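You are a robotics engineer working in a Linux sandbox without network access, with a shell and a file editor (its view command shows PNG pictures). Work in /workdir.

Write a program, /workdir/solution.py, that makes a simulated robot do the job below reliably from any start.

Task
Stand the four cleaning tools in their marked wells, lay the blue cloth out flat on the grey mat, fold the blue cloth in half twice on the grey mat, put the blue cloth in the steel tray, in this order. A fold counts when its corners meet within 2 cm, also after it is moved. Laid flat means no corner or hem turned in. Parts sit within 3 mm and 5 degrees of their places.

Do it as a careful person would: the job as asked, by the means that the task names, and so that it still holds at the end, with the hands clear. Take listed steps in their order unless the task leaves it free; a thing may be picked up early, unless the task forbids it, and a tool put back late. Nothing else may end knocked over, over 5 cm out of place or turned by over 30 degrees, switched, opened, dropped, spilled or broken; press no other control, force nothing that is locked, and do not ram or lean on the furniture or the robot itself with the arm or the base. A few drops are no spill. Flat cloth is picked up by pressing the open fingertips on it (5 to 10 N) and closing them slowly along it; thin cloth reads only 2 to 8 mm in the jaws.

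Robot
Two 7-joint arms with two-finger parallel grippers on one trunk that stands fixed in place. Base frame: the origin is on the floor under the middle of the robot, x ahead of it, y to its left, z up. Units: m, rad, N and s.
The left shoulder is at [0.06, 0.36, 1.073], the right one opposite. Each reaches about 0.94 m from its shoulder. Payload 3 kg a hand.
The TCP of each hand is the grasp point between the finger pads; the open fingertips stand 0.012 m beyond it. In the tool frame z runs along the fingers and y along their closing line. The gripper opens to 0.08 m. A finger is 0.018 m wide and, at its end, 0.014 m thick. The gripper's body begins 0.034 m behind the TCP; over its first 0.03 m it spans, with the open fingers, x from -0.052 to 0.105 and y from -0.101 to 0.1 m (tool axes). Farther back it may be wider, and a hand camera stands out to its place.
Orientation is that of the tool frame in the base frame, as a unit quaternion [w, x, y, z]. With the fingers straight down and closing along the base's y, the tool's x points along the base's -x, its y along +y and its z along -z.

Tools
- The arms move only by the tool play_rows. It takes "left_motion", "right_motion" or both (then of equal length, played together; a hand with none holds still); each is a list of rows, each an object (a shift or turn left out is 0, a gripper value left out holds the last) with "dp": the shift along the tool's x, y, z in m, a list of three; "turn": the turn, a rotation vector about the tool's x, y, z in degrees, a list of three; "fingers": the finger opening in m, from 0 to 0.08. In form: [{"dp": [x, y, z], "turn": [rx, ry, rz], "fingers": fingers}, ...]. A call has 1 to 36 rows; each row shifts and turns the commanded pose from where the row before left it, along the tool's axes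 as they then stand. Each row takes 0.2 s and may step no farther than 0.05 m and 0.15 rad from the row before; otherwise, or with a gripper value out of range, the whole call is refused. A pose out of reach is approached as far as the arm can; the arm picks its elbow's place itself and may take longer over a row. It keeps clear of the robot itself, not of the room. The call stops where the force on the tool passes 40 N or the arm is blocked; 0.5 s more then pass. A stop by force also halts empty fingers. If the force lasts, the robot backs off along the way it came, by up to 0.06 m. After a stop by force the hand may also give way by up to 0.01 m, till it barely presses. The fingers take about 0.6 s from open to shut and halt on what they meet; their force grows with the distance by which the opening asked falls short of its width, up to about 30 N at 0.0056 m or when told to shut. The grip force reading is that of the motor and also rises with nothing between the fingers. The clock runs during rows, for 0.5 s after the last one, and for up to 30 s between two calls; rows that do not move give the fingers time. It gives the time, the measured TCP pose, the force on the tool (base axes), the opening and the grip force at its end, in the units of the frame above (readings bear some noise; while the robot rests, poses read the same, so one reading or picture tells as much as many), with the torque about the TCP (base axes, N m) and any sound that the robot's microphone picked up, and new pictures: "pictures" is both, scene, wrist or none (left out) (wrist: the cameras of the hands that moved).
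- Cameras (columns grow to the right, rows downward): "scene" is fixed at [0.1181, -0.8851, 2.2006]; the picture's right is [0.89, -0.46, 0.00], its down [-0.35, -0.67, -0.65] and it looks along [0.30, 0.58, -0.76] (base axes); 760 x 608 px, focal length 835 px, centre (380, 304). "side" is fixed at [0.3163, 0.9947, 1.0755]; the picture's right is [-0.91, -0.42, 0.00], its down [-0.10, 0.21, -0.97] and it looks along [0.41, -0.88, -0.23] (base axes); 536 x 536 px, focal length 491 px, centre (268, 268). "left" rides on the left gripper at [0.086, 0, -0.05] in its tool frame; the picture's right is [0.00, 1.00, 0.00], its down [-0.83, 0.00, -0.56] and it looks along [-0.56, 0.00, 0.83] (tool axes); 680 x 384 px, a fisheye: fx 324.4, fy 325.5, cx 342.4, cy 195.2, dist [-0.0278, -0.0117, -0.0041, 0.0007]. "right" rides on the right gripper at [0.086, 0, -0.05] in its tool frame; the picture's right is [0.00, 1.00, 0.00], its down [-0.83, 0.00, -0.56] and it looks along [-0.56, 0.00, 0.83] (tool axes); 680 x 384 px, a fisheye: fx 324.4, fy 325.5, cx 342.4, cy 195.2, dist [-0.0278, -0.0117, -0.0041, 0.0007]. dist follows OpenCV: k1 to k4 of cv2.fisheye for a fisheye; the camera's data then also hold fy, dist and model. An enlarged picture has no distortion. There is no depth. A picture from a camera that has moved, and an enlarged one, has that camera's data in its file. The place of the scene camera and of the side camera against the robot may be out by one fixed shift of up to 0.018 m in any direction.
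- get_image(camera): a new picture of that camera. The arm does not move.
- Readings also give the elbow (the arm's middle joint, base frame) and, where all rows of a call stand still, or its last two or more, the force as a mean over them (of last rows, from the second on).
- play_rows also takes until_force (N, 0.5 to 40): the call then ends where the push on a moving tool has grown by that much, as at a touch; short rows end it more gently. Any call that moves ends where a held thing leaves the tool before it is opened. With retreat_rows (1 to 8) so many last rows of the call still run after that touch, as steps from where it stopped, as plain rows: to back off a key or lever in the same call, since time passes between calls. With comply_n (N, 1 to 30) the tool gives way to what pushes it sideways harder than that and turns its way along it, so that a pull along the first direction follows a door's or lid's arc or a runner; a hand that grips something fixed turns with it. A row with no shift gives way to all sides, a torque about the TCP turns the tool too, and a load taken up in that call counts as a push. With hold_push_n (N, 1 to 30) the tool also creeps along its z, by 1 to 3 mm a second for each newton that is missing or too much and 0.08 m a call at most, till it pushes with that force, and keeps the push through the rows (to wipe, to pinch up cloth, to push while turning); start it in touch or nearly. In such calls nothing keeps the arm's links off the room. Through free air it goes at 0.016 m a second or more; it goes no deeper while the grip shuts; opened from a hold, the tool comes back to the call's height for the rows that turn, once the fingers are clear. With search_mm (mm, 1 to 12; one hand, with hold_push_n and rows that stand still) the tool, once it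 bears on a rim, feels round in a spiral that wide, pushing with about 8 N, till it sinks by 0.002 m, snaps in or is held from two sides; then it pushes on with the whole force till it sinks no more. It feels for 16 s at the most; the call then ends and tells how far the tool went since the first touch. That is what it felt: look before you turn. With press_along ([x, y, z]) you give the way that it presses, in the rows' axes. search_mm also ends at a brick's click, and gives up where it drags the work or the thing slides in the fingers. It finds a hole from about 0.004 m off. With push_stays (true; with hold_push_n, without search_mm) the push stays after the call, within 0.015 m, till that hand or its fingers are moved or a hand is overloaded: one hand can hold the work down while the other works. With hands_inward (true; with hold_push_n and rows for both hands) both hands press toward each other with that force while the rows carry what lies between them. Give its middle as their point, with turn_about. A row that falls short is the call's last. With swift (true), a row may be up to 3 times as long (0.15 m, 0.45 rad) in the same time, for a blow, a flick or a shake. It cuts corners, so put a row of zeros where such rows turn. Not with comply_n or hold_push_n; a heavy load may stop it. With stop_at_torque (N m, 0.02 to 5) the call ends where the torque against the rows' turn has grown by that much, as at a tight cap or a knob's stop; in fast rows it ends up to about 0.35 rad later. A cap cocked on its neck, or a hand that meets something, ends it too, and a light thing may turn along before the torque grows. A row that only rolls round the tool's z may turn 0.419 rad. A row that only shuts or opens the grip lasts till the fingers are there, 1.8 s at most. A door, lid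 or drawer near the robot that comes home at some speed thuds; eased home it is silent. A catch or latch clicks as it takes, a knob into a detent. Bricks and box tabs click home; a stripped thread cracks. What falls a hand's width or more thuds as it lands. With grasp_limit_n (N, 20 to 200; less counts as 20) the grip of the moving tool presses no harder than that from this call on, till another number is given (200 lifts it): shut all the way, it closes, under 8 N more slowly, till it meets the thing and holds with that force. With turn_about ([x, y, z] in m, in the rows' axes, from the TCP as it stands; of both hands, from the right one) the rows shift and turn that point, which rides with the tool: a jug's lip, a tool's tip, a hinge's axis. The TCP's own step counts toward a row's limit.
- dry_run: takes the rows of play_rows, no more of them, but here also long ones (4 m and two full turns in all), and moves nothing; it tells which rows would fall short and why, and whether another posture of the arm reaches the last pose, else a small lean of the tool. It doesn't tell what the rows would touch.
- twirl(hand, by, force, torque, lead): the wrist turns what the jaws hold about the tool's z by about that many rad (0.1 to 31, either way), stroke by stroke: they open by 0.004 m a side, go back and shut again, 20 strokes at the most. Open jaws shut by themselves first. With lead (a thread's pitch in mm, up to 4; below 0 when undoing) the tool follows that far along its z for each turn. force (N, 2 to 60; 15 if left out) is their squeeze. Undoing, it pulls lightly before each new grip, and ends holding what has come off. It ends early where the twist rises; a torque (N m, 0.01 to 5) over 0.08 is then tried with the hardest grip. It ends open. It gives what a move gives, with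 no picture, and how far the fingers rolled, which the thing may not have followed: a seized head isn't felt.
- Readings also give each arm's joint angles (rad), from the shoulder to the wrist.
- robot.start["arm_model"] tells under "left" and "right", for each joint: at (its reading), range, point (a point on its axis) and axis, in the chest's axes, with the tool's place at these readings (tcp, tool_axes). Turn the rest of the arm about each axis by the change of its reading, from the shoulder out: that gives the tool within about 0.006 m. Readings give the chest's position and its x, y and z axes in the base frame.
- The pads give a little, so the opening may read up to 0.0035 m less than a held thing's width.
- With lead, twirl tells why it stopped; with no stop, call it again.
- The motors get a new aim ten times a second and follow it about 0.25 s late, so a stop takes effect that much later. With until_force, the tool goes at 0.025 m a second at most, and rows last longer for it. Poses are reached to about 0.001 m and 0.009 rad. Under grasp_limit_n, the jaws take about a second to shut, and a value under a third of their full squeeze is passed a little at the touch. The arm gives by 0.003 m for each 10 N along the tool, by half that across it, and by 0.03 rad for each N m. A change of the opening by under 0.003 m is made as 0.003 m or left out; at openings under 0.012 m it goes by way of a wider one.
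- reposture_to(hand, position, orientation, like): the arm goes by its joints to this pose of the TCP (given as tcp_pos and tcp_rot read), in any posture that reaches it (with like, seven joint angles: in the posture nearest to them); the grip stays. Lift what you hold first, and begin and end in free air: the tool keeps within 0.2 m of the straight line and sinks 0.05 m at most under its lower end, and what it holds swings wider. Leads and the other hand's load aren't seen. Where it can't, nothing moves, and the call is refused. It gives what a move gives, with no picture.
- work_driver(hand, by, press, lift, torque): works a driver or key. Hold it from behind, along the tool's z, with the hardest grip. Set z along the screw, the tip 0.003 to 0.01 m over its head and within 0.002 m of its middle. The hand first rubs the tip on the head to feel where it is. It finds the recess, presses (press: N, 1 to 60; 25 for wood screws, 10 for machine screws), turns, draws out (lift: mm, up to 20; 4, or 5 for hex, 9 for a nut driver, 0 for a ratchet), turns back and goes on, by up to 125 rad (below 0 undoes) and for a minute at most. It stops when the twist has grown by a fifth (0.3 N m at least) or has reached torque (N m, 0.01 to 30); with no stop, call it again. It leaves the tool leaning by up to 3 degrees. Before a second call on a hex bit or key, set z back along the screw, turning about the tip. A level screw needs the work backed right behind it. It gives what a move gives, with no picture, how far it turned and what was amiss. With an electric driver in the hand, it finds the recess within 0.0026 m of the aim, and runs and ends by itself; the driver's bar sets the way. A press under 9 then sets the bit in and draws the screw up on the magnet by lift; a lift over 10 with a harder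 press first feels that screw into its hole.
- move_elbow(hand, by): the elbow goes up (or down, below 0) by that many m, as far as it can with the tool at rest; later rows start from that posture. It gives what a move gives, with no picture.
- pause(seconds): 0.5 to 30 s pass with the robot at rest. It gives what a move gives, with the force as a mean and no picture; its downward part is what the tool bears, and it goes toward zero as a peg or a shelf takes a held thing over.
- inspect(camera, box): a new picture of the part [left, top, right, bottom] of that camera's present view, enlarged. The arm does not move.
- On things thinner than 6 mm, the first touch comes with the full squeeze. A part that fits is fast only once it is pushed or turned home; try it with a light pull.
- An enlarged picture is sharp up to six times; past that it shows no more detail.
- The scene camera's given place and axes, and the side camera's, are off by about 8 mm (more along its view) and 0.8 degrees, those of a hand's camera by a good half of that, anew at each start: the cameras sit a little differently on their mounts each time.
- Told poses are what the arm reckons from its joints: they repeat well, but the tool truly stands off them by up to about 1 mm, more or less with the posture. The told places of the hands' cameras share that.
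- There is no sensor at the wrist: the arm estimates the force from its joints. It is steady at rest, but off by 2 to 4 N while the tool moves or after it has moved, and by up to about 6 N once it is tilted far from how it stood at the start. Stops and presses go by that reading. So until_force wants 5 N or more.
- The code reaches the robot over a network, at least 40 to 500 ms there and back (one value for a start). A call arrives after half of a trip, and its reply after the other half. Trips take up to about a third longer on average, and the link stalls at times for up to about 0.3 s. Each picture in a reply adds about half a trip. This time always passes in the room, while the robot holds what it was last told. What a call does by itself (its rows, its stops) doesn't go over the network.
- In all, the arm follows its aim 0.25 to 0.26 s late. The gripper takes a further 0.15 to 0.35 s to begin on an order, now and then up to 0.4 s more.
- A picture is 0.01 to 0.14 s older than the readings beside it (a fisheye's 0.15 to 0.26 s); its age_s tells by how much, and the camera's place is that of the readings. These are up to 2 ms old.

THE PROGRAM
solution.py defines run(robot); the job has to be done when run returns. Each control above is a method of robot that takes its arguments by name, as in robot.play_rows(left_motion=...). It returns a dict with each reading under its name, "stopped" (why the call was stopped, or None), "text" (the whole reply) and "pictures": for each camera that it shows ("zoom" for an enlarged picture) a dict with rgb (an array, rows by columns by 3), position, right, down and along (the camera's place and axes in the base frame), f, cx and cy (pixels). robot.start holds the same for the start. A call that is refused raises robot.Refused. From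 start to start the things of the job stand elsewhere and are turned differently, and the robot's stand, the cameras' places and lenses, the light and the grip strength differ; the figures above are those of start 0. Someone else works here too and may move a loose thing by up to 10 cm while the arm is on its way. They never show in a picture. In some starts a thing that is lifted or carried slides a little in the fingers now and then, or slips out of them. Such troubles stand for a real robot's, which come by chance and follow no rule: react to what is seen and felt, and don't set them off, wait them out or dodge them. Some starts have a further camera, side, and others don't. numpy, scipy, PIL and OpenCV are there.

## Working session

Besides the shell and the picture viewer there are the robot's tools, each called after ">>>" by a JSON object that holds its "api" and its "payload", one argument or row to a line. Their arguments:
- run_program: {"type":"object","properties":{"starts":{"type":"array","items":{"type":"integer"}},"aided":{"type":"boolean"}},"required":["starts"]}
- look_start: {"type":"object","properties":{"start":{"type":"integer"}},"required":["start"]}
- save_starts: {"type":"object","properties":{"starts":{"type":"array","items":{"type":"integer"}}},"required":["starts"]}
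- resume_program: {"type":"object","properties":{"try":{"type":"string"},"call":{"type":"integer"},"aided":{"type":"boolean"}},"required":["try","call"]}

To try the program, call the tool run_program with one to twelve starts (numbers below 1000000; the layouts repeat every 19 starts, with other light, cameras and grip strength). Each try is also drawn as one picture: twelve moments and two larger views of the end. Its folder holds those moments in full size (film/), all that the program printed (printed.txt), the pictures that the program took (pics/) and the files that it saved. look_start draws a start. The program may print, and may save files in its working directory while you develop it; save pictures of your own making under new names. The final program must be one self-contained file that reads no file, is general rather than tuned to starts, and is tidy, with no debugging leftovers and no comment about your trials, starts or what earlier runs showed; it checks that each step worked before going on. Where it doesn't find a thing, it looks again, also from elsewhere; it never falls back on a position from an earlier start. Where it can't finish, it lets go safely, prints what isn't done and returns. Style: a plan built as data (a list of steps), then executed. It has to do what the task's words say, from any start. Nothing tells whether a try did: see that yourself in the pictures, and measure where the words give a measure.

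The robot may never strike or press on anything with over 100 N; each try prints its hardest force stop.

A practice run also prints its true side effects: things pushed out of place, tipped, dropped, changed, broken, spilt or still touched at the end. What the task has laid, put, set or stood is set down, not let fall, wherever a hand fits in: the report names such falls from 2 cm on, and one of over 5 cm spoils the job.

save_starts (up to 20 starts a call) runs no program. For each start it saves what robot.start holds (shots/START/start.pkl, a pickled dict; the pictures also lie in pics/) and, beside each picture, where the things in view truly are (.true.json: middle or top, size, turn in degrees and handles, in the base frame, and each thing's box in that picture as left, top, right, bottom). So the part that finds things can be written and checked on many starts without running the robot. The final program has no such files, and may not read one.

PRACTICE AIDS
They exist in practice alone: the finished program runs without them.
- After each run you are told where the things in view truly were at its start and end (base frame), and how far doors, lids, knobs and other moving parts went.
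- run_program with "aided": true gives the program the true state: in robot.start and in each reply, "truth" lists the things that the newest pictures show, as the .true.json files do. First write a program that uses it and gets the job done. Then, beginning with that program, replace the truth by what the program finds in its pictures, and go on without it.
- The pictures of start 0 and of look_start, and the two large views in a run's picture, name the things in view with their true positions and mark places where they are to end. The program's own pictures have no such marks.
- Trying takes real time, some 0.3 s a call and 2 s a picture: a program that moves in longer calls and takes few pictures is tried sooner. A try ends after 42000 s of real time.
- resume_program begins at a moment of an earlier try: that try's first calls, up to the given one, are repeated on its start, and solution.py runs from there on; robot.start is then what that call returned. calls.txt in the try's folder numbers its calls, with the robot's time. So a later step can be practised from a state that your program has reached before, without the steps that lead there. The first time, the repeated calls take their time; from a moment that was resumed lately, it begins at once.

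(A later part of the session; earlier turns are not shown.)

```bash
cd /workdir; ls; ls dev dev/p; wc -l dev/p/*.py; cat dev/build.sh
```

```text
dev
pics
runs
shots
solution.py
start0
dev:
S.pkl
base.py
base2.py
base3.py
base4.py
base5.py
base6.py
base7.py
base8.py
base9.py
build.sh
cam.py
crop.py
dr.py
dr2.py
draw_off_mat.txt
f2.py
fl.py
fn.py
l.sh
lay.py
lay2.py
lay3.py
lg.sh
m.py
m0.jpg
m1.jpg
m2.jpg
m3.jpg
mk.sh
mkres.py
mont.py
n.py
o.jpg
o2.jpg
off.py
p
p_035
p_039
p_040
p_052
pin.sh
six.py
smoke.py
sumr.py
t1.py
t2.py
t3.py
t4.py
t5.py
t6.py
t7.py
t8.py
t9.py
top.py
tr.py
x_cloth.py
x_collect.py
x_k.py
x_kin.py
x_lay.py
x_log.py
x_pin.py
x_pinch.py
x_pk.py
x_prof.py
x_rel.py
x_res.py
x_tools.py
zm.py

dev/p:
10_core.py
20_mat.py
30_tools.py
40_survey.py
50_rack.py
60_cloth_sight.py
70_cloth.py
90_plan.py
  299 dev/p/10_core.py
  109 dev/p/20_mat.py
  306 dev/p/30_tools.py
   62 dev/p/40_survey.py
  311 dev/p/50_rack.py
  112 dev/p/60_cloth_sight.py
  363 dev/p/70_cloth.py
   61 dev/p/90_plan.py
 1623 total
#!/bin/bash
# build.sh [extra dev file]: concatenates dev/p/*.py (and the extra) into solution.py
cd /workdir; python3 - "$@" <<'PY'
import glob,sys,ast
s='\n\n'.join(open(f).read().rstrip('\n')+'\n' for f in sorted(glob.glob('dev/p/*.py'))+sys.argv[1:])
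ast.parse(s); open('solution.py','w').write(s); print(s.count('\n'),'lines')
PY
date
```

```bash
cd /workdir; cat dev/p/10_core.py dev/p/60_cloth_sight.py
```

```text
"""Stands four cleaning tools in their wells, then lays out, folds and puts away a cloth.

Places are given as (x, y, height): x and y in the robot's base frame, the height above the
bench top. Lengths are in metres and angles in degrees. All is found with the hand cameras.
"""
import itertools
import re
from dataclasses import dataclass, field
from functools import cached_property, partial
from operator import itemgetter

import cv2
import numpy as np
from scipy.ndimage import gaussian_filter1d
from scipy.optimize import least_squares
from scipy.spatial.transform import Rotation

X, Y, Z = np.eye(3)
HANDS = ("left", "right")
SIDE = {"left": 1, "right": -1}

SHOULDER = {hand: np.array([0.06, 0.36 * SIDE[hand], 1.073]) for hand in HANDS}
WRIST_REACH = 0.708             # farthest distance of the wrist from the shoulder
FINGERTIP = 0.012               # the fingertips stand this far beyond the TCP
USUAL_BENCH_HEIGHT = 0.74       # where the search for the bench top begins
WIDE_OPEN = 0.08
CAMERA = np.array([0.086, 0, -0.05])      # the hand camera's place in the hand
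OUT_OF_REACH = "a pose is out of reach"


class Trouble(Exception):
    """A step did not work out."""


# ---------------------------------------------------------------------------- geometry

def vec(*values):
    return np.array(values, float)


def unit(v):
    return v / (np.linalg.norm(v, axis=-1, keepdims=True) + 1e-15)


def level(p):
    """The point of the bench top under p."""
    return vec(p[0], p[1], 0)


def apart(p, q):
    """Distance as seen from above."""
    return float(np.hypot(p[0] - q[0], p[1] - q[1]))


def heading(angle):
    return vec(np.cos(np.radians(angle)), np.sin(np.radians(angle)), 0)


def bearing(v):
    return float(np.degrees(np.arctan2(v[1], v[0])))


def wrap(angle, period=360):
    return (angle + period / 2) % period - period / 2


def turned(rotation_vector):
    return Rotation.from_rotvec(rotation_vector, degrees=True).as_matrix()


@dataclass(frozen=True)
class Pose:
    """A hand's pose. At yaw 0 the fingers close along y and the camera is on the near side;
    the tilt is a level rotation vector that swings the fingers away from straight down."""
    at: np.ndarray
    yaw: float
    tilt: np.ndarray = field(default_factory=lambda: np.zeros(3))

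    @staticmethod
    def of(at, axes, near_yaw):
        swing = np.cross(-Z, axes[:, 2])
        tilt = unit(swing) * np.degrees(np.arctan2(np.linalg.norm(swing), -axes[2, 2]))
        return Pose(at, near_yaw + wrap(bearing(turned(-tilt) @ -axes[:, 0]) - near_yaw), tilt)

    @cached_property
    def axes(self):
        return turned(self.tilt) @ turned(self.yaw * Z) @ np.diag([-1.0, 1.0, -1.0])

    def to(self, at):
        return Pose(at, self.yaw, self.tilt)

    def moved(self, shift):
        return self.to(self.at + shift)

    def at_height(self, height):
        return self.to(level(self.at) + height * Z)

    def leant(self, angle, toward):
        """The same pose with the fingers swung by an angle toward a bearing."""
        return Pose(self.at, self.yaw, self.tilt + angle * np.cross(heading(toward), Z))

    def blend(self, other, share):
        return Pose(self.at + share * (other.at - self.at),
                    self.yaw + share * (other.yaw - self.yaw),
                    self.tilt + share * (other.tilt - self.tilt))


# ---------------------------------------------------------------------------- cameras

class View:
    """A picture of a hand camera, with the correction of that camera's mount."""

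    def __init__(self, arms, hand, picture):
        self.arms, self.hand, self.picture = arms, hand, picture
        self.tool_axes = arms.pose(hand).axes
        self.rgb = np.asarray(picture["rgb"], np.float32)

    def camera(self):
        """The camera's place, and its axes (right, down, along) as columns."""
        mount, told = self.arms.mount[self.hand], self.picture
        place = told["position"] + self.tool_axes @ mount[:3] - self.arms.bench_height * Z
        axes = np.column_stack([told["right"], told["down"], told["along"]])
        return place, turned(self.tool_axes @ mount[3:]) @ axes

    def _lens(self, angle):
        return angle * np.polyval([*self.picture["dist"][::-1], 1], angle ** 2)

    def pixels(self, points):
        place, axes = self.camera()
        x, y, z = np.moveaxis((points - place) @ axes, -1, 0)
        radius = np.hypot(x, y) + 1e-12
        scale = self._lens(np.minimum(np.arctan2(radius, z), 1.3)) / radius
        told = self.picture
        return np.stack([told["cx"] + told["f"] * x * scale,
                         told["cy"] + told["fy"] * y * scale], -1)

    def rays(self, pixels):
        told = self.picture
        x, y = (pixels[..., 0] - told["cx"]) / told["f"], (pixels[..., 1] - told["cy"]) / told["fy"]
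        radius = np.hypot(x, y) + 1e-12
        table = np.linspace(0, 1.3, 400)
        angle = np.interp(radius, self._lens(table), table)
        scale = np.sin(angle) / radius
        return np.stack([x * scale, y * scale, np.cos(angle)], -1) @ self.camera()[1].T

    def points(self, pixels, height):
        """Where the pixels' rays meet a level plane."""
        place, rays = self.camera()[0], self.rays(pixels)
        return place + rays * ((height - place[2]) / rays[..., 2])[..., None]

    def shows(self, points):
        """Which points lie inside the lens's circle and are not hidden by the hand."""
        u, v = np.moveaxis(self.pixels(points), -1, 0)
        u, rows = u - self.picture["cx"], self.rgb.shape[0]
        return ((np.hypot(u, v - self.picture["cy"]) < 325) & (v > 2)
                & (v < np.where(abs(u) < 70, rows - 12, 268)))

    def colours(self, points):
        """White-balanced colours at an array of points."""
        pixels = self.pixels(points).reshape(-1, 2)
        table = np.resize(pixels, (len(pixels) // 1000 + 1, 1000, 2)).astype(np.float32)
        colours = cv2.remap(self.rgb, table, None, cv2.INTER_LINEAR).reshape(-1, 3)[:len(pixels)]
        return colours.reshape(points.shape) / self.arms.grey[self.hand]


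class Grid:
    """A level raster of points round a centre; rows run along x and columns along y."""

    def __init__(self, centre, reach_x, reach_y, step):
        self.step = step
        half_x, half_y = round(reach_x / step), round(reach_y / step)
        self.origin = centre - step * vec(half_x, half_y, 0)
        rows, columns = np.mgrid[:2 * half_x + 1, :2 * half_y + 1]
        self.points = self.place(rows, columns)

    def place(self, row, column):
        return self.origin + self.step * (np.multiply.outer(row, X) + np.multiply.outer(column, Y))

    def best(self, score):
        return self.place(*np.unravel_index(np.argmax(score), score.shape))


# ---------------------------------------------------------------------------- arms

class Arms:
    """Moves both hands and takes their pictures."""

    def __init__(self, robot):
        self.robot, self.reply = robot, robot.start
        self.bench_height = USUAL_BENCH_HEIGHT
        self.mount = {hand: np.zeros(6) for hand in HANDS}
        self.grey = {hand: np.full(3, 140.0, np.float32) for hand in HANDS}
        self.yaw = dict.fromkeys(HANDS, 0.0)

    def pose(self, hand):
        w, x, y, z = self.reply[hand + "_tcp_rot"]
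        axes = Rotation.from_quat([x, y, z, w]).as_matrix()
        return Pose.of(self.reply[hand + "_tcp_pos"] - self.bench_height * Z, axes, self.yaw[hand])

    def opening(self, hand):
        return self.reply[hand + "_opening"]

    def push(self, hand):
        return self.reply[hand + "_force"][2]

    def reaches(self, hand, pose, limit=WRIST_REACH):
        fingers = pose.axes[:, 2]
        arm = pose.at + self.bench_height * Z - 0.207 * fingers - SHOULDER[hand]
        along = arm @ fingers
        return np.hypot(along, np.linalg.norm(arm - along * fingers) - 0.088) < limit

    @staticmethod
    def allowed_yaw(hand, pose):
        """The yaw nearest to the pose's that the wrist allows, with some room to spare."""
        limits = bearing(pose.at - SHOULDER[hand]) + SIDE[hand] * vec(-185, 100)
        return np.clip(pose.yaw, *sorted(limits))

    def in_reach(self, hand, pose):
        """The pose, leant outward no more than the arm needs."""
        outward = bearing(pose.at - SHOULDER[hand])
        for angle in range(0, 50, 2):
            if self.reaches(hand, pose.leant(angle, outward)):
                break
        return pose.leant(angle, outward)

    def play(self, rows, pictures="none", persist=False, **options):
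        """Plays rows for one hand or both, and gives the reason if they were stopped. With
        persist, they go on when a hold seems lost: thin cloth hardly shows in the jaws."""
        done, total = 0, len(next(iter(rows.values())))
        while done < total:
            part = {hand + "_motion": motion[done:done + 36] for hand, motion in rows.items()}
            last = done + 36 >= total
            self.reply = self.robot.play_rows(**part, pictures=pictures if last else "none", **options)
            for hand in rows:       # the yaw is counted on past half a turn, from the rows' middle
                self.yaw[hand] -= sum(row["turn"][2] for row in part[hand + "_motion"] if "turn" in row) / 2
                self.yaw[hand] = self.pose(hand).yaw
            stop = self.reply["stopped"] or (OUT_OF_REACH if "out of reach" in self.reply["text"] else None)
            row = re.search(r"row (\d+)", stop or "")
            if stop and not (persist and "left the tool" in stop):
                return stop
            done += int(row.group(1)) if row else 36
        return None

    def rows(self, ways, counts, fingers=None):
        """Rows that lead each hand through its poses, with at least so many rows a leg."""
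        now = {hand: self.pose(hand) for hand in ways}
        rows = {hand: [] for hand in ways}
        for leg, count in enumerate(counts):
            for hand, way in ways.items():
                start, goal = now[hand], way[leg]
                angle = np.hypot(goal.yaw - start.yaw, np.linalg.norm(goal.tilt - start.tilt))
                count = max(count, int(np.linalg.norm(goal.at - start.at) / 0.048) + 1, int(angle / 7.5) + 1)
            for hand, way in ways.items():
                poses = [now[hand].blend(way[leg], k / count) for k in range(count + 1)]
                for before, after in zip(poses, poses[1:]):
                    turn = Rotation.from_matrix(before.axes.T @ after.axes).as_rotvec(degrees=True)
                    row = {"dp": (before.axes.T @ (after.at - before.at)).tolist(), "turn": turn.tolist()}
                    rows[hand].append(row if fingers is None else {**row, "fingers": float(fingers)})
                now[hand] = way[leg]
        return rows

    def follow(self, ways, counts, fingers=None, roughly=False, **options):
        """Leads the hands through free air. A stop on the way is trouble, and so is a pose
        out of reach, unless it is enough to get there roughly."""
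        stop = self.play(self.rows(ways, counts, fingers), **options)
        if stop and not (roughly and stop == OUT_OF_REACH):
            raise Trouble(stop)

    def move(self, goals, step=0.04, fingers=None, **options):
        count = max(np.linalg.norm(goal.at - self.pose(hand).at) for hand, goal in goals.items()) / step
        self.follow({hand: [goal] for hand, goal in goals.items()}, [int(count) + 1], fingers, **options)

    def rise(self, hands, height, fingers=None):
        low = [hand for hand in hands if self.pose(hand).at[2] < height - 0.005]
        if low:
            self.move({hand: self.in_reach(hand, self.pose(hand).at_height(height)) for hand in low},
                      0.03, fingers)

    def set_fingers(self, hands, opening, **options):
        self.play({hand: [{"fingers": float(opening)}] for hand in hands}, persist=True, **options)

    def press(self, hands, force):
        for _ in range(4):
            self.play({hand: [{}] * 4 for hand in hands}, persist=True, hold_push_n=force)
            if min(self.push(hand) for hand in hands) > 0.75 * force:
                return

    def look(self, hand):
        """A picture from where the hand is."""
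        self.play({hand: [{}]}, pictures="wrist", persist=True)
        return View(self, hand, self.reply["pictures"][hand])

    def look_from(self, poses):
        """Pictures from a pose of one hand or of both, with the fingers out of the way."""
        goals = {hand: self.in_reach(hand, Pose(pose.at, self.allowed_yaw(hand, pose), pose.tilt))
                 for hand, pose in poses.items()}
        self.move(goals, 0.048, WIDE_OPEN, roughly=True)
        self.play({hand: [{}] for hand in poses}, pictures="wrist")
        return [View(self, hand, self.reply["pictures"][hand]) for hand in poses]
# ---------------------------------------------------------------------------- finding the cloth and the tray

CLOTH = 0.276           # the length of a hem
CLOTH_TOP = 0.003
TRAY_HALF = 0.105
TRAY_RIM = 0.025
TRAY_FLOOR = 0.004


def blueness(colours):
    return (colours[..., 2] - colours[..., 0]) / (colours[..., 2] + colours[..., 0] + 0.15)


def from_above(views, grid, tone):
    """A tone at each point, by the view that looks down on it most steeply; nan where none does."""
    slants = [np.where(view.shows(grid.points), unit(grid.points - view.camera()[0])[..., 2], 0) for view in views]
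    tones = np.array([tone(view.colours(grid.points)) for view in views])
    return np.where(np.min(slants, 0) < -0.5, np.take_along_axis(tones, np.argmin(slants, 0)[None], 0)[0], np.nan)


class Outline:
    """The cloth as seen from above: the points of its rim, and the smallest rectangle round it."""

    def __init__(self, rim, whole, views):
        self.rim, self.whole, self.views = rim, whole, views
        self.contour = rim[:, :2].astype(np.float32)
        self.area = cv2.contourArea(self.contour)
        middle, _, turn = cv2.minAreaRect(self.contour * 1000)
        self.middle = level(middle) / 1000
        self.ahead, self.left = heading(wrap(turn, 90)), heading(wrap(turn, 90) + 90)
        self.size = np.ptp(rim @ self.ahead), np.ptp(rim @ self.left)

    def outermost(self, direction):
        extent = self.rim @ unit(direction)
        return self.rim[extent > extent.max() - 0.0007].mean(0)

    def corner(self, ahead, left):
        return self.outermost(ahead * self.ahead + left * self.left)

    def angle_at(self, point, radius=0.025):
        """The angle that the cloth fills round a point of its rim."""
        return 2 * sum(self.inside(point + radius * heading(angle)) > 0 for angle in range(0, 360, 2))

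    def is_full_square(self):
        """Whether the whole cloth shows, with straight hems of full length and sharp corners."""
        corners = np.array([self.corner(*signs) for signs in ((-1, -1), (1, -1), (1, 1), (-1, 1))])
        hems = np.roll(corners, -1, 0) - corners
        bulge = max(((self.rim - corner) @ np.cross(unit(hem), Z)).max() for corner, hem in zip(corners, hems))
        return (self.area > 0.93 * CLOTH ** 2 and np.linalg.norm(hems, axis=1).min() > CLOTH - 0.02
                and bulge < 0.014 and max(map(self.angle_at, corners)) <= 112)

    def within(self, middle, half, turn=0):
        """Whether the cloth lies inside a rectangle."""
        return (abs((self.rim - middle) @ turned(turn * Z)) <= half).all()

    def inside(self, point):
        """How far a point lies inside the rim; below 0 if it is outside."""
        return cv2.pointPolygonTest(self.contour, (float(point[0]), float(point[1])), True)

    def near_hem(self):
        """The two points on the robot's side that look most like the ends of a hem that lies
        straight: by hand, and with the direction that leads from the hem into the cloth."""
        tips = {tuple(self.outermost(heading(angle))) for angle in range(0, 360, 15)}

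        def likeness(ends):
            right, left = np.array(ends)
            span, along = apart(right, left), unit(left - right)
            inward = np.cross(along, Z)
            if inward[0] < 0.4 or not 0.17 < span < CLOTH + 0.012:
                return -np.inf
            hem = [abs(self.inside(point)) < 0.005 for point in np.linspace(right, left, 20)]
            sides = [abs(self.inside(end + step * inward)) < 0.005 for end in (right, left) for step in (0.012, 0.024)]
            behind = max((right - self.rim) @ inward)
            return np.mean(hem) + 0.4 * np.mean(sides) + 8 * min(span, CLOTH - 0.008) - 8 * behind + 0.3 * inward[0]

        ends = max(itertools.permutations(tips, 2), key=likeness)
        if likeness(ends) == -np.inf:
            raise Trouble("the cloth offers nothing to take it by")
        right, left = np.array(ends)
        return {"left": left, "right": right}, np.cross(unit(left - right), Z)


def find_cloth(views, middle, reach_x, reach_y):
    """The outline of the largest blue patch on the bench, or None."""
    grid = Grid(level(middle) + CLOTH_TOP * Z, reach_x, reach_y, 0.0008)
    blue = from_above(views, grid, blueness)
    unseen = cv2.dilate(np.pad(np.isnan(blue)[1:-1, 1:-1], 1, constant_values=True).astype(np.uint8), np.ones((5, 5)))
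    mask = cv2.morphologyEx((np.nan_to_num(blue) > 0.16).astype(np.uint8), cv2.MORPH_OPEN, np.ones((3, 3)))
    patches = cv2.findContours(mask, cv2.RETR_EXTERNAL, cv2.CHAIN_APPROX_NONE)[0]
    patch = max(patches, key=cv2.contourArea, default=None)
    if patch is None or cv2.contourArea(patch) * grid.step ** 2 < 0.004:
        return None
    columns, rows = patch[:, 0].T
    return Outline(grid.place(rows, columns) - CLOTH_TOP * Z, not unseen[rows, columns].any(), views)


def find_tray(views, middle):
    """The middle and the turn of the tray, or None."""
    rim, normals = outline(np.zeros(3), vec(TRAY_HALF, TRAY_HALF, 0), 12)
    grid = Grid(level(middle) + TRAY_RIM * Z, 0.26, 0.26, 0.002)
    return find_shape(views, grid, rim, normals, range(-42, 46, 3), 0.003)


def find_right_edge(view, start):
    """The y of the bench's right edge, which is sought from a bare point of the bench on."""
    points = level(start) + np.arange(0, 0.4, 0.0005)[:, None, None] * -Y + np.linspace(-0.05, 0.05, 21)[:, None] * X
    colours = np.median(view.colours(points), 1)
    unlike = np.linalg.norm(colours - np.median(colours[:60], 0), axis=1) * view.shows(points).all(1)
    beyond = np.flatnonzero(np.convolve(unlike > 0.12, np.ones(30), "valid") == 30)
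    if not len(beyond):
        raise Trouble("the bench's edge is not to be seen")
    return points[beyond[0], 0, 1]
```

```bash
cd /workdir; cat dev/p/70_cloth.py dev/p/90_plan.py
```

```text
# ---------------------------------------------------------------------------- handling the cloth

PINCH = 0.04            # how far the fingers are open before they pinch
TOUCH = 0.015           # the height of the TCP when the fingertips rest on the cloth
LANE = -0.026           # the cloth lies this far to the left of the mat's middle, clear of the tools
FLAT_PLACE, HALF_PLACE, PACKET_PLACE = vec(-0.017, LANE, 0), vec(-0.1, LANE, 0), vec(-0.1, LANE - 0.069, 0)
CLOTH_SEARCHES = (vec(-0.2, -0.33, 0.33), vec(-0.24, -0.05, 0.36), vec(-0.05, -0.3, 0.36), vec(-0.3, -0.42, 0.36))
TRAY_AREA = vec(0.145, -0.325, 0)       # the middle of the area in which the tray is sought
TRAY_SEARCHES = (vec(-0.085, 0, 0.3), vec(-0.16, 0.08, 0.34), vec(-0.16, -0.1, 0.34))
HEM_GRIP = 0.012        # a hem is pinched this far in, so that the outer finger comes down beside it
OVERLAP = 0.007         # the upper layers draw back by this much when they bend round the second fold
PACKET_DIAGONAL = 0.193
OVERHANG = 0.036        # so far the packet's corner can stand out over the bench without drooping
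CLAMP_BEARING = 78      # the way the fingers point when they take that corner

# Paths of both hands as (x from the mat's middle, height, rows). The hanging hem meets the mat
# at a shallow slope, so that it trails and is not turned under.
LAY_PATH = ((-0.1, 0.3, 9), (0.14, 0.28, 8), (0.14, 0.264, 2), (0.095, 0.243, 3), (0.06, 0.222, 2),
            (0.013, 0.183, 3), (-0.055, 0.118, 4), (-0.1, 0.055, 3), (-0.125, 0.019, 3))
FOLD_PATH = ((-0.001, 0.145, 9), (-0.031, 0.121, 5), (-0.119, 0.043, 7), (-0.149, 0.019, 3))


def abreast(hand, point, height, inward=X):
    """A pose for work with both hands on a hem: the cameras are on the outer sides."""
    return Pose(level(point) + height * Z, bearing(inward) - 90 * SIDE[hand])


class ClothHands:
    """The looks and moves that all work on the cloth is made of."""

    def __init__(self, arms, scene):
        self.arms, self.scene = arms, scene

    def see(self, poses, middle, reach=0.26):
        """Gives the cloth's outline as seen from some poses, and from higher up if need be."""
        self.arms.rise(HANDS, 0.13)
        views = []
        for more in (0, 0.1):
            views += self.arms.look_from({hand: pose.moved(more * Z) for hand, pose in poses.items()})
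            cloth = find_cloth(views, middle, reach + more, reach + more)
            if cloth and cloth.whole:
                self.scene.cloth = cloth
                return cloth
        raise Trouble("the cloth is not where it should be")

    def see_with_both(self, middle, inward=X):
        aside = 0.11 * np.cross(Z, inward)
        return self.see({hand: abreast(hand, middle + SIDE[hand] * aside, 0.23, inward) for hand in HANDS}, middle)

    def search(self):
        """Looks for the cloth all over the bench, with the right hand."""
        park(self.arms, self.scene, HANDS)
        views = []
        for place in CLOTH_SEARCHES:
            views += self.arms.look_from({"right": Pose(self.scene.mat + place, 0)})
            cloth = find_cloth(views, self.scene.mat - 0.18 * Y, 0.3, 0.41)
            if cloth and cloth.whole:
                return cloth
        raise Trouble("the cloth is not to be seen")

    def glide(self, ways, counts):
        """Leads hands that hold the cloth through their poses."""
        reachable = {hand: [self.arms.in_reach(hand, pose) for pose in way] for hand, way in ways.items()}
        self.arms.follow(reachable, counts, persist=True)

    def shift(self, hands, shifts, counts):
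        """Moves the hands to places given from where they are."""
        self.glide({hand: [self.arms.pose(hand).moved(shift) for shift in shifts] for hand in hands}, counts)

    def holds(self, hand):
        return 0.0006 < self.arms.opening(hand) < 0.018

    def check_hold(self, hands):
        if not all(map(self.holds, hands)):
            raise Trouble("the cloth is not in the fingers")

    def bear_down(self, poses, opening, force, run_up=0 * X):
        """Sets the fingertips on the cloth and presses them down. With a run-up, they come in
        low from that side."""
        if min(clearance(pose.at_height(TOUCH), opening, self.scene.obstacles()) for pose in poses.values()) < 0:
            raise Trouble("there is no room for the hands on the cloth")
        self.arms.move({hand: pose.moved(run_up).at_height(0.13) for hand, pose in poses.items()}, fingers=opening)
        ways = {hand: [pose.moved(run_up).at_height(0.037), pose.at_height(0.028), pose.at_height(TOUCH + 0.004)]
                for hand, pose in poses.items()}
        self.arms.follow(ways, [3, 1 + int(np.linalg.norm(run_up) / 0.012), 1])
        self.arms.press(poses, force)

    def iron(self, spots, run_up=0 * X):
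        """Presses some spots of the cloth flat."""
        self.bear_down(spots, 0, 6, run_up)
        self.arms.press(spots, 15)
        self.shift(spots, [0.06 * Z], [2])

    def stroke(self, hand, way, counts, force):
        """Slides the fingertips along, pressing all the while."""
        height = self.arms.pose(hand).at[2]
        self.arms.follow({hand: [pose.at_height(height) for pose in way]}, counts, hold_push_n=force)
        self.shift([hand], [0.06 * Z], [3])

    def pinch(self, grips, opening=PINCH, draw=0 * X, pace=1):
        """Closes the pressed fingertips along the cloth, in steps of so many rows each. With a
        direction to draw in, the finger ahead stays where it is and the other one scoops."""
        widths = [opening, *np.arange(opening - 0.004, 0.0035, -0.004).repeat(pace), 0, 0, 0, 0]
        for _ in range(2):
            self.bear_down(grips, opening, 8)
            rows = {hand: [{"fingers": float(after),
                            "dp": (grip.axes.T @ draw * (before - after) / 2 + 0.00002 * (-1) ** k * X).tolist()}
                           for k, (before, after) in enumerate(zip(widths, widths[1:]))]
                    for hand, grip in grips.items()}
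            self.arms.play(rows, persist=True, hold_push_n=8)
            grips = {hand: grip for hand, grip in grips.items() if not self.holds(hand)}
            if not grips:
                return
        raise Trouble("the fingers did not get hold of the cloth")

    def recover(self):
        """Lays down what the hands hold, and lifts them clear."""
        holding, mat = list(filter(self.holds, HANDS)), self.scene.mat
        if holding:
            poses = {hand: self.arms.pose(hand) for hand in holding}
            room = mat + vec(-0.17, -0.42, 0.02), mat + vec(-0.05, 0.1, 0.02)
            ends = {hand: [Pose(np.clip(pose.at - pose.at[2] * X, *room), pose.yaw)] for hand, pose in poses.items()}
            self.arms.play(self.arms.rows(ends, [20]), persist=True, until_force=10)
            self.arms.set_fingers(holding, PINCH)
        self.arms.rise(HANDS, 0.16)


class Folding(ClothHands):
    """Lays the cloth out on the mat and folds it."""

    def smooth_back(self, ends, inward):
        """Strokes what lies on top of the heap away from the hem."""
        start = Pose(ends["left"] + 0.087 * inward + 0.069 * np.cross(inward, Z), bearing(inward) + 90)
        self.bear_down({"right": start}, 0, 5)
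        self.stroke("right", [start.moved(0.07 * inward)], [7], 5)

    def draw_off_mat(self, ends, inward):
        """Pulls the hem to the right if just its left end lies on the mat: pinched at the
        mat's edge, that corner would be bent up."""
        on_mat = {hand: end - self.scene.mat + MAT_HALF for hand, end in ends.items()}
        if on_mat["right"][1] < 0 and -0.004 < on_mat["left"][1] < 0.03 and on_mat["left"][0] > -0.04:
            start = abreast("right", ends["right"] + 0.02 * inward + 0.025 * np.cross(Z, inward), 0, inward)
            self.bear_down({"right": start}, 0, 5)
            self.stroke("right", [start.moved(-(on_mat["left"][1] + 0.016) * Y)], [5], 5)

    def draw_over_mat(self, grips, path, turn=0):
        """Leads both hands along a path over the mat, as far apart as they gripped. The path
        may be turned about its end."""
        span, last, ahead = apart(grips["left"].at, grips["right"].at) + 0.001, path[-1][0], heading(turn)
        middle = self.scene.mat + vec(last, LANE, 0)
        ends = {hand: middle + SIDE[hand] * span / 2 * np.cross(Z, ahead) for hand in HANDS}
        self.glide({hand: [abreast(hand, end + (x - last) * ahead, height, ahead) for x, height, _ in path]
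                    for hand, end in ends.items()}, [count for _, _, count in path])

    def lay_out(self):
        """Lifts the cloth by the ends of a hem, and draws it over the mat as it comes down."""
        heap = self.search()
        ends, inward = heap.near_hem()
        if heap.area < 0.8 * CLOTH ** 2:
            self.smooth_back(ends, inward)
        self.draw_off_mat(ends, inward)
        ends, inward = self.see_with_both((ends["left"] + ends["right"]) / 2 + 0.06 * inward, inward).near_hem()
        along = np.cross(Z, inward)
        grips = {hand: abreast(hand, ends[hand] + HEM_GRIP * inward - 0.015 * SIDE[hand] * along, 0, inward)
                 for hand in HANDS}
        self.pinch(grips, pace=4)       # slowly, so that the corners beside the fingers stay down
        self.glide({hand: [grip.at_height(0.06), grip.moved(0.03 * inward + 0.3 * Z)]
                    for hand, grip in grips.items()}, [3, 9])
        self.check_hold(HANDS)
        self.draw_over_mat(grips, LAY_PATH, 1)
        self.arms.press(HANDS, 5)
        self.arms.play({hand: [{"dp": (self.arms.pose(hand).axes.T @ X * -0.003).tolist(), "fingers": 0.005 * k}
                               for k in range(1, 9)] + [{}] for hand in HANDS}, persist=True, hold_push_n=5)
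        self.shift(HANDS, [0.03 * Z, 0.15 * Z], [2, 3])
        self.iron_near_corners()

    def iron_near_corners(self):
        """Presses the marks of the pinch out."""
        cloth = self.see_with_both(self.scene.mat + FLAT_PLACE)
        spots = {hand: cloth.corner(-1, SIDE[hand]) + 0.014 * cloth.ahead - 0.009 * SIDE[hand] * cloth.left
                 for hand in HANDS}
        self.iron({hand: abreast(hand, spot, 0) for hand, spot in spots.items()})

    def check_flat(self):
        cloth = self.see_with_both(self.scene.mat + FLAT_PLACE)
        if not cloth.within(self.scene.mat, MAT_HALF + 0.003):
            raise Trouble("the cloth is not all on the mat")
        if not cloth.is_full_square():
            raise Trouble("a corner or hem of the cloth is turned in")

    def far_hem(self):
        """The far corners by hand, and the directions ahead and to the left that they give."""
        far = {hand: self.scene.cloth.corner(1, SIDE[hand]) for hand in HANDS}
        left = unit(far["left"] - far["right"])
        return far, np.cross(left, Z), left

    def fold_first(self):
        """Lifts the cloth by the ends of its middle line, so that it hangs double, and lays it down."""
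        far, ahead, left = self.far_hem()
        spots = {hand: far[hand] - 0.136 * ahead - 0.016 * SIDE[hand] * left for hand in HANDS}
        grips = {hand: self.arms.in_reach(hand, abreast(hand, spot, TOUCH, ahead)) for hand, spot in spots.items()}
        self.pinch(grips)
        self.glide({hand: [grip.at_height(0.05), grip.at_height(0.15)] for hand, grip in grips.items()}, [3, 6])
        self.check_hold(HANDS)
        self.draw_over_mat(grips, FOLD_PATH)
        self.arms.set_fingers(HANDS, 0.05)
        self.shift(HANDS, [0.004 * Z] + [vec(-0.045, 0, height) for height in (0.004, 0.034, 0.13)], [1, 4, 2, 3])

    def check_half(self):
        middle = self.scene.mat + HALF_PLACE
        cloth = self.see({"left": abreast("left", middle + 0.06 * Y, 0.21),
                          "right": abreast("right", middle + vec(0.05, -0.28, 0), 0.24)}, middle)
        if not (0.125 < cloth.size[0] < 0.158 and 0.26 < cloth.size[1] < 0.292):
            raise Trouble("the corners of the first fold do not meet")

    def fold_second(self):
        """Scoops up the left end of the folded cloth and turns it over on to the right end."""
        far, ahead, left = self.far_hem()
        sites = far["left"] - np.outer(np.linspace(0.059, 0.079, 7), ahead) + CLOTH_TOP * Z
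        edge = level(np.median(trace(self.scene.cloth.views[0], sites, np.tile(left, (7, 1)), 0.012, blueness)[0], 0))
        yaw, taken = bearing(ahead), 0.036
        radius = CLOTH / 2 - taken

        def arc(foot, angles):
            return [Pose(foot + radius * np.cos(np.radians(angle)) * left
                         + (0.022 + 0.85 * radius * np.sin(np.radians(angle))) * Z, yaw) for angle in angles]

        self.pinch({"left": Pose(edge - 0.0155 * left, yaw).leant(1.6, bearing(-left))}, 0.041, -left)
        self.glide({"left": arc(level(self.arms.pose("left").at) - radius * left, (15, 30, 50, 70, 90))}, [2] * 5)
        self.check_hold(["left"])
        right_end = find_cloth([self.arms.look("right")], far["right"] - 0.05 * ahead, 0.12, 0.06)
        corner = right_end.outermost(ahead - left) if right_end else far["right"]
        self.glide({"right": [PARKED["right"].moved(self.scene.mat)]}, [1])
        end = Pose(corner - 0.062 * ahead + (taken - OVERLAP) * left + 0.032 * Z, yaw)
        self.glide({"left": arc(level(end.at) + radius * left, (110, 130, 150)) + [end]}, [2, 1, 1, 4])
        self.arms.set_fingers(["left"], 0.04)
        self.shift(["left"], [0.004 * Z, 0.002 * Z - 0.051 * left, 0.058 * Z - 0.051 * left], [1, 6, 3])


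class Stowing(ClothHands):
    """Takes the folded cloth, here called the packet, to the tray. A pinch from above would
    spread its layers, so its open corner is slid over the bench's edge and clamped there."""

    def see_packet(self, pose, middle):
        packet = self.see({"right": pose}, middle, 0.2)
        if not 0.12 < min(packet.size) <= max(packet.size) < 0.168:
            raise Trouble("the corners of the second fold do not meet")
        return packet

    def check_packet(self):
        park(self.arms, self.scene, ["left"])
        middle = self.scene.mat + PACKET_PLACE
        self.see_packet(Pose(middle + 0.2 * Z, 0).leant(20, 180), middle)

    def iron_open_corner(self):
        """Presses the four corners together; a tip that curls up is first swept outward."""
        packet = self.scene.cloth
        inward = unit(packet.left - packet.ahead)
        self.iron({"right": Pose(packet.corner(1, -1) + 0.016 * inward, bearing(inward))}, 0.06 * inward)

    def locate_tray(self, views=()):
        """Finds the tray in the views at hand, or else in new ones."""
        area = self.scene.mat + TRAY_AREA
        tray = views and find_tray(views, area)
        for place in TRAY_SEARCHES:
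            if not tray:
                views = [*views, *self.arms.look_from({"right": Pose(area + place, 0).leant(15, 0)})]
                tray = find_tray(views, area)
        if not tray:
            raise Trouble("the tray is not to be seen")
        self.scene.tray = tray

    def over_edge(self, y):
        """The pose from which the right camera looks straight down at the bench's edge."""
        return Pose(vec(self.scene.mat[0] - 0.105, y + 0.075, 0.25), 90).leant(10, -90)

    def slide_to_edge(self):
        """Turns the packet's open corner to the right and slides it out over the bench's edge."""
        packet, mat = self.scene.cloth, self.scene.mat
        view, = self.arms.look_from({"right": self.over_edge(mat[1] - 0.52)})
        self.scene.edge = find_right_edge(view, mat + vec(-0.105, -0.38, 0))
        outward = unit(packet.ahead - packet.left)
        start = Pose(packet.corner(1, -1) - PACKET_DIAGONAL / 2 * outward, bearing(-outward))
        end = vec(mat[0] - 0.105, self.scene.edge - OVERHANG, 0) + PACKET_DIAGONAL / 2 * heading(CLAMP_BEARING)
        self.bear_down({"right": start}, 0.07, 5)
        way = [Pose(vec(end[0], start.at[1] - 0.12, 0), CLAMP_BEARING), Pose(end, CLAMP_BEARING)]
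        self.stroke("right", way, [12, 20], 5)

    def overhang(self):
        """Looks at the packet; gives its open corner and how far that stands out."""
        middle = vec(self.scene.mat[0] - 0.1, self.scene.edge + 0.06, 0)
        corner = self.see_packet(self.over_edge(self.scene.edge - OVERHANG), middle).outermost(-heading(CLAMP_BEARING))
        return corner, self.scene.edge - corner[1]

    def check_at_edge(self):
        if not 0.027 < self.overhang()[1] < 0.05:
            raise Trouble("the cloth's corner does not stand out over the bench as it should")

    def clamp_corner(self):
        """Takes the open corner by its faces, with the hand nearly level, and lifts the packet.
        Gives the length that hangs down."""
        corner, overhang = self.overhang()
        inward, depth = heading(CLAMP_BEARING), min(0.022, overhang - 0.015)
        hanging = PACKET_DIAGONAL - depth

        def pose(along, height, tilt):
            return Pose(corner + (depth + along) * inward + height * Z, CLAMP_BEARING + 90).leant(tilt, CLAMP_BEARING)

        way_in = [pose(-0.09, 0.13, 70), pose(-0.066, 0.026, 70), pose(0, 0.002, 70)]
        way_up = [pose(0.003, 0.032, 70), pose(0.045, 0.11, 62), pose(hanging - 0.05, hanging + 0.05, 60)]
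        self.arms.follow({"right": way_in}, [4, 4, 5], 0.06)
        self.arms.set_fingers(["right"], 0)
        self.check_hold(["right"])
        self.arms.follow({"right": way_up}, [3, 6, 8], persist=True)
        self.check_hold(["right"])
        return hanging

    def put_in_tray(self):
        """Lowers the packet's tip into the far right corner, and lays it toward the near left one."""
        self.locate_tray()
        hanging = self.clamp_corner()
        tray, turn = self.scene.tray
        back = heading(turn - 45)
        end = tray + (0.117 - hanging) * back
        path = ((hanging - 0.035, hanging + 0.045, 65, 22), (hanging - 0.004, hanging + 0.004, 65, 22),
                (hanging - 0.03, hanging - 0.024, 55, 15), (0.06, 0.072, 33, 5), (0.025, 0.042, 22, 0),
                (0, 0.028, 14, 0))
        way = [Pose(end + along * back + height * Z, turn + 45 + veer).leant(tilt, turn - 45 + veer)
               for along, height, tilt, veer in path]
        nearer = next((shift for shift in np.arange(0, 0.022, 0.002)
                       if self.arms.reaches("right", way[1].moved(-shift * X))), 0.022) * X
        way = [pose.moved(-nearer) for pose in way]
        self.arms.follow({"right": way[:2] + [self.arms.in_reach("right", pose) for pose in way[2:]]},
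                         [10, 4, 2, 6, 3, 3], persist=True)
        self.arms.set_fingers(["right"], 0.03)
        sweep = 0.5 * nearer - 0.025 * back
        way_out = [0.006 * Z, 0.008 * Z + sweep, 0.03 * Z + 1.3 * sweep, 0.06 * Z + 1.3 * sweep]
        self.shift(["right"], way_out, [1, 4, 2, 1])

    def see_in_tray(self):
        tray, _ = self.scene.tray
        packet = self.see({"right": Pose(tray + vec(-0.1, 0, 0.26), 0)}, tray, 0.2)
        self.locate_tray(packet.views)
        if apart(packet.middle, self.scene.tray[0]) > 0.07:
            raise Trouble("the cloth is not in the tray")
        return packet

    def lies_clear_of_rim(self, packet):
        tray, turn = self.scene.tray
        return packet.within(tray, vec(TRAY_HALF, TRAY_HALF, 0), turn)

    def settle_in_tray(self):
        """Slides the packet to the middle of the tray if a part of it lies on the rim."""
        packet, (tray, _) = self.scene.cloth, self.scene.tray
        if not self.lies_clear_of_rim(packet):
            start, end = (self.arms.in_reach("right", Pose(level(place), 0)) for place in (packet.middle, tray))
            self.bear_down({"right": start}, 0.05, 5)
            self.stroke("right", [end], [8], 5)
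            packet = self.see_in_tray()
        if not self.lies_clear_of_rim(packet):
            raise Trouble("a part of the cloth lies on the tray's rim")
        if max(packet.size) > 0.185:
            raise Trouble("the folds have come open in the tray")
# ---------------------------------------------------------------------------- the plan

@dataclass
class Step:
    """An action with its check, and the way to free the hands after trouble. A step that
    builds on the one before it goes back to that one if its result does not hold any more."""
    goal: str
    action: callable
    recover: callable
    check: callable = lambda: None
    tries: int = 3
    builds_on: bool = False


def make_plan(robot):
    arms, scene = Arms(robot), Scene()
    racking, folding, stowing = Racking(arms, scene), Folding(arms, scene), Stowing(arms, scene)
    lift_hands = partial(arms.rise, HANDS, 0.2)
    return [
        Step("find the mat and the wells", partial(survey, arms, scene), lift_hands),
        Step("stand the four tools in their wells", racking.stand_all, racking.recover, tries=10),
        Step("set the right camera by the mat", partial(set_right_camera, arms, scene), lift_hands),
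        Step("lay the cloth out flat on the mat", folding.lay_out, folding.recover, folding.check_flat, tries=4),
        Step("fold the cloth in half", folding.fold_first, folding.recover, folding.check_half, builds_on=True),
        Step("fold the cloth in half again", folding.fold_second, folding.recover, stowing.check_packet,
             builds_on=True),
        Step("press the corners together", stowing.iron_open_corner, lift_hands, stowing.check_packet, builds_on=True),
        Step("slide the cloth to the bench's edge", stowing.slide_to_edge, stowing.recover, stowing.check_at_edge,
             builds_on=True),
        Step("put the cloth in the tray", stowing.put_in_tray, stowing.recover, stowing.see_in_tray, builds_on=True),
        Step("settle the folded cloth in the tray", stowing.settle_in_tray, lift_hands, tries=2, builds_on=True),
        Step("take the hands away", partial(park, arms, scene, HANDS), lift_hands),
    ]


def works(robot, *actions):
    """Runs some actions; tells whether they all went without trouble."""
    try:
        for action in actions:
            action()
    except (Trouble, robot.Refused, ValueError) as trouble:     # a fit to an empty picture gives a ValueError
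        print("Trouble:", trouble)
        return False
    return True


def run(robot):
    plan, index = make_plan(robot), 0
    while index < len(plan) and plan[index].tries > 0:
        step = plan[index]
        step.tries -= 1
        if works(robot, step.action, step.check):
            index += 1
            continue
        works(robot, step.recover)
        while plan[index].builds_on and not works(robot, plan[index - 1].check):
            index -= 1
    for step in plan[index:]:
        print("Not done:", step.goal)
    if index == len(plan):
        print("The job is done.")
```

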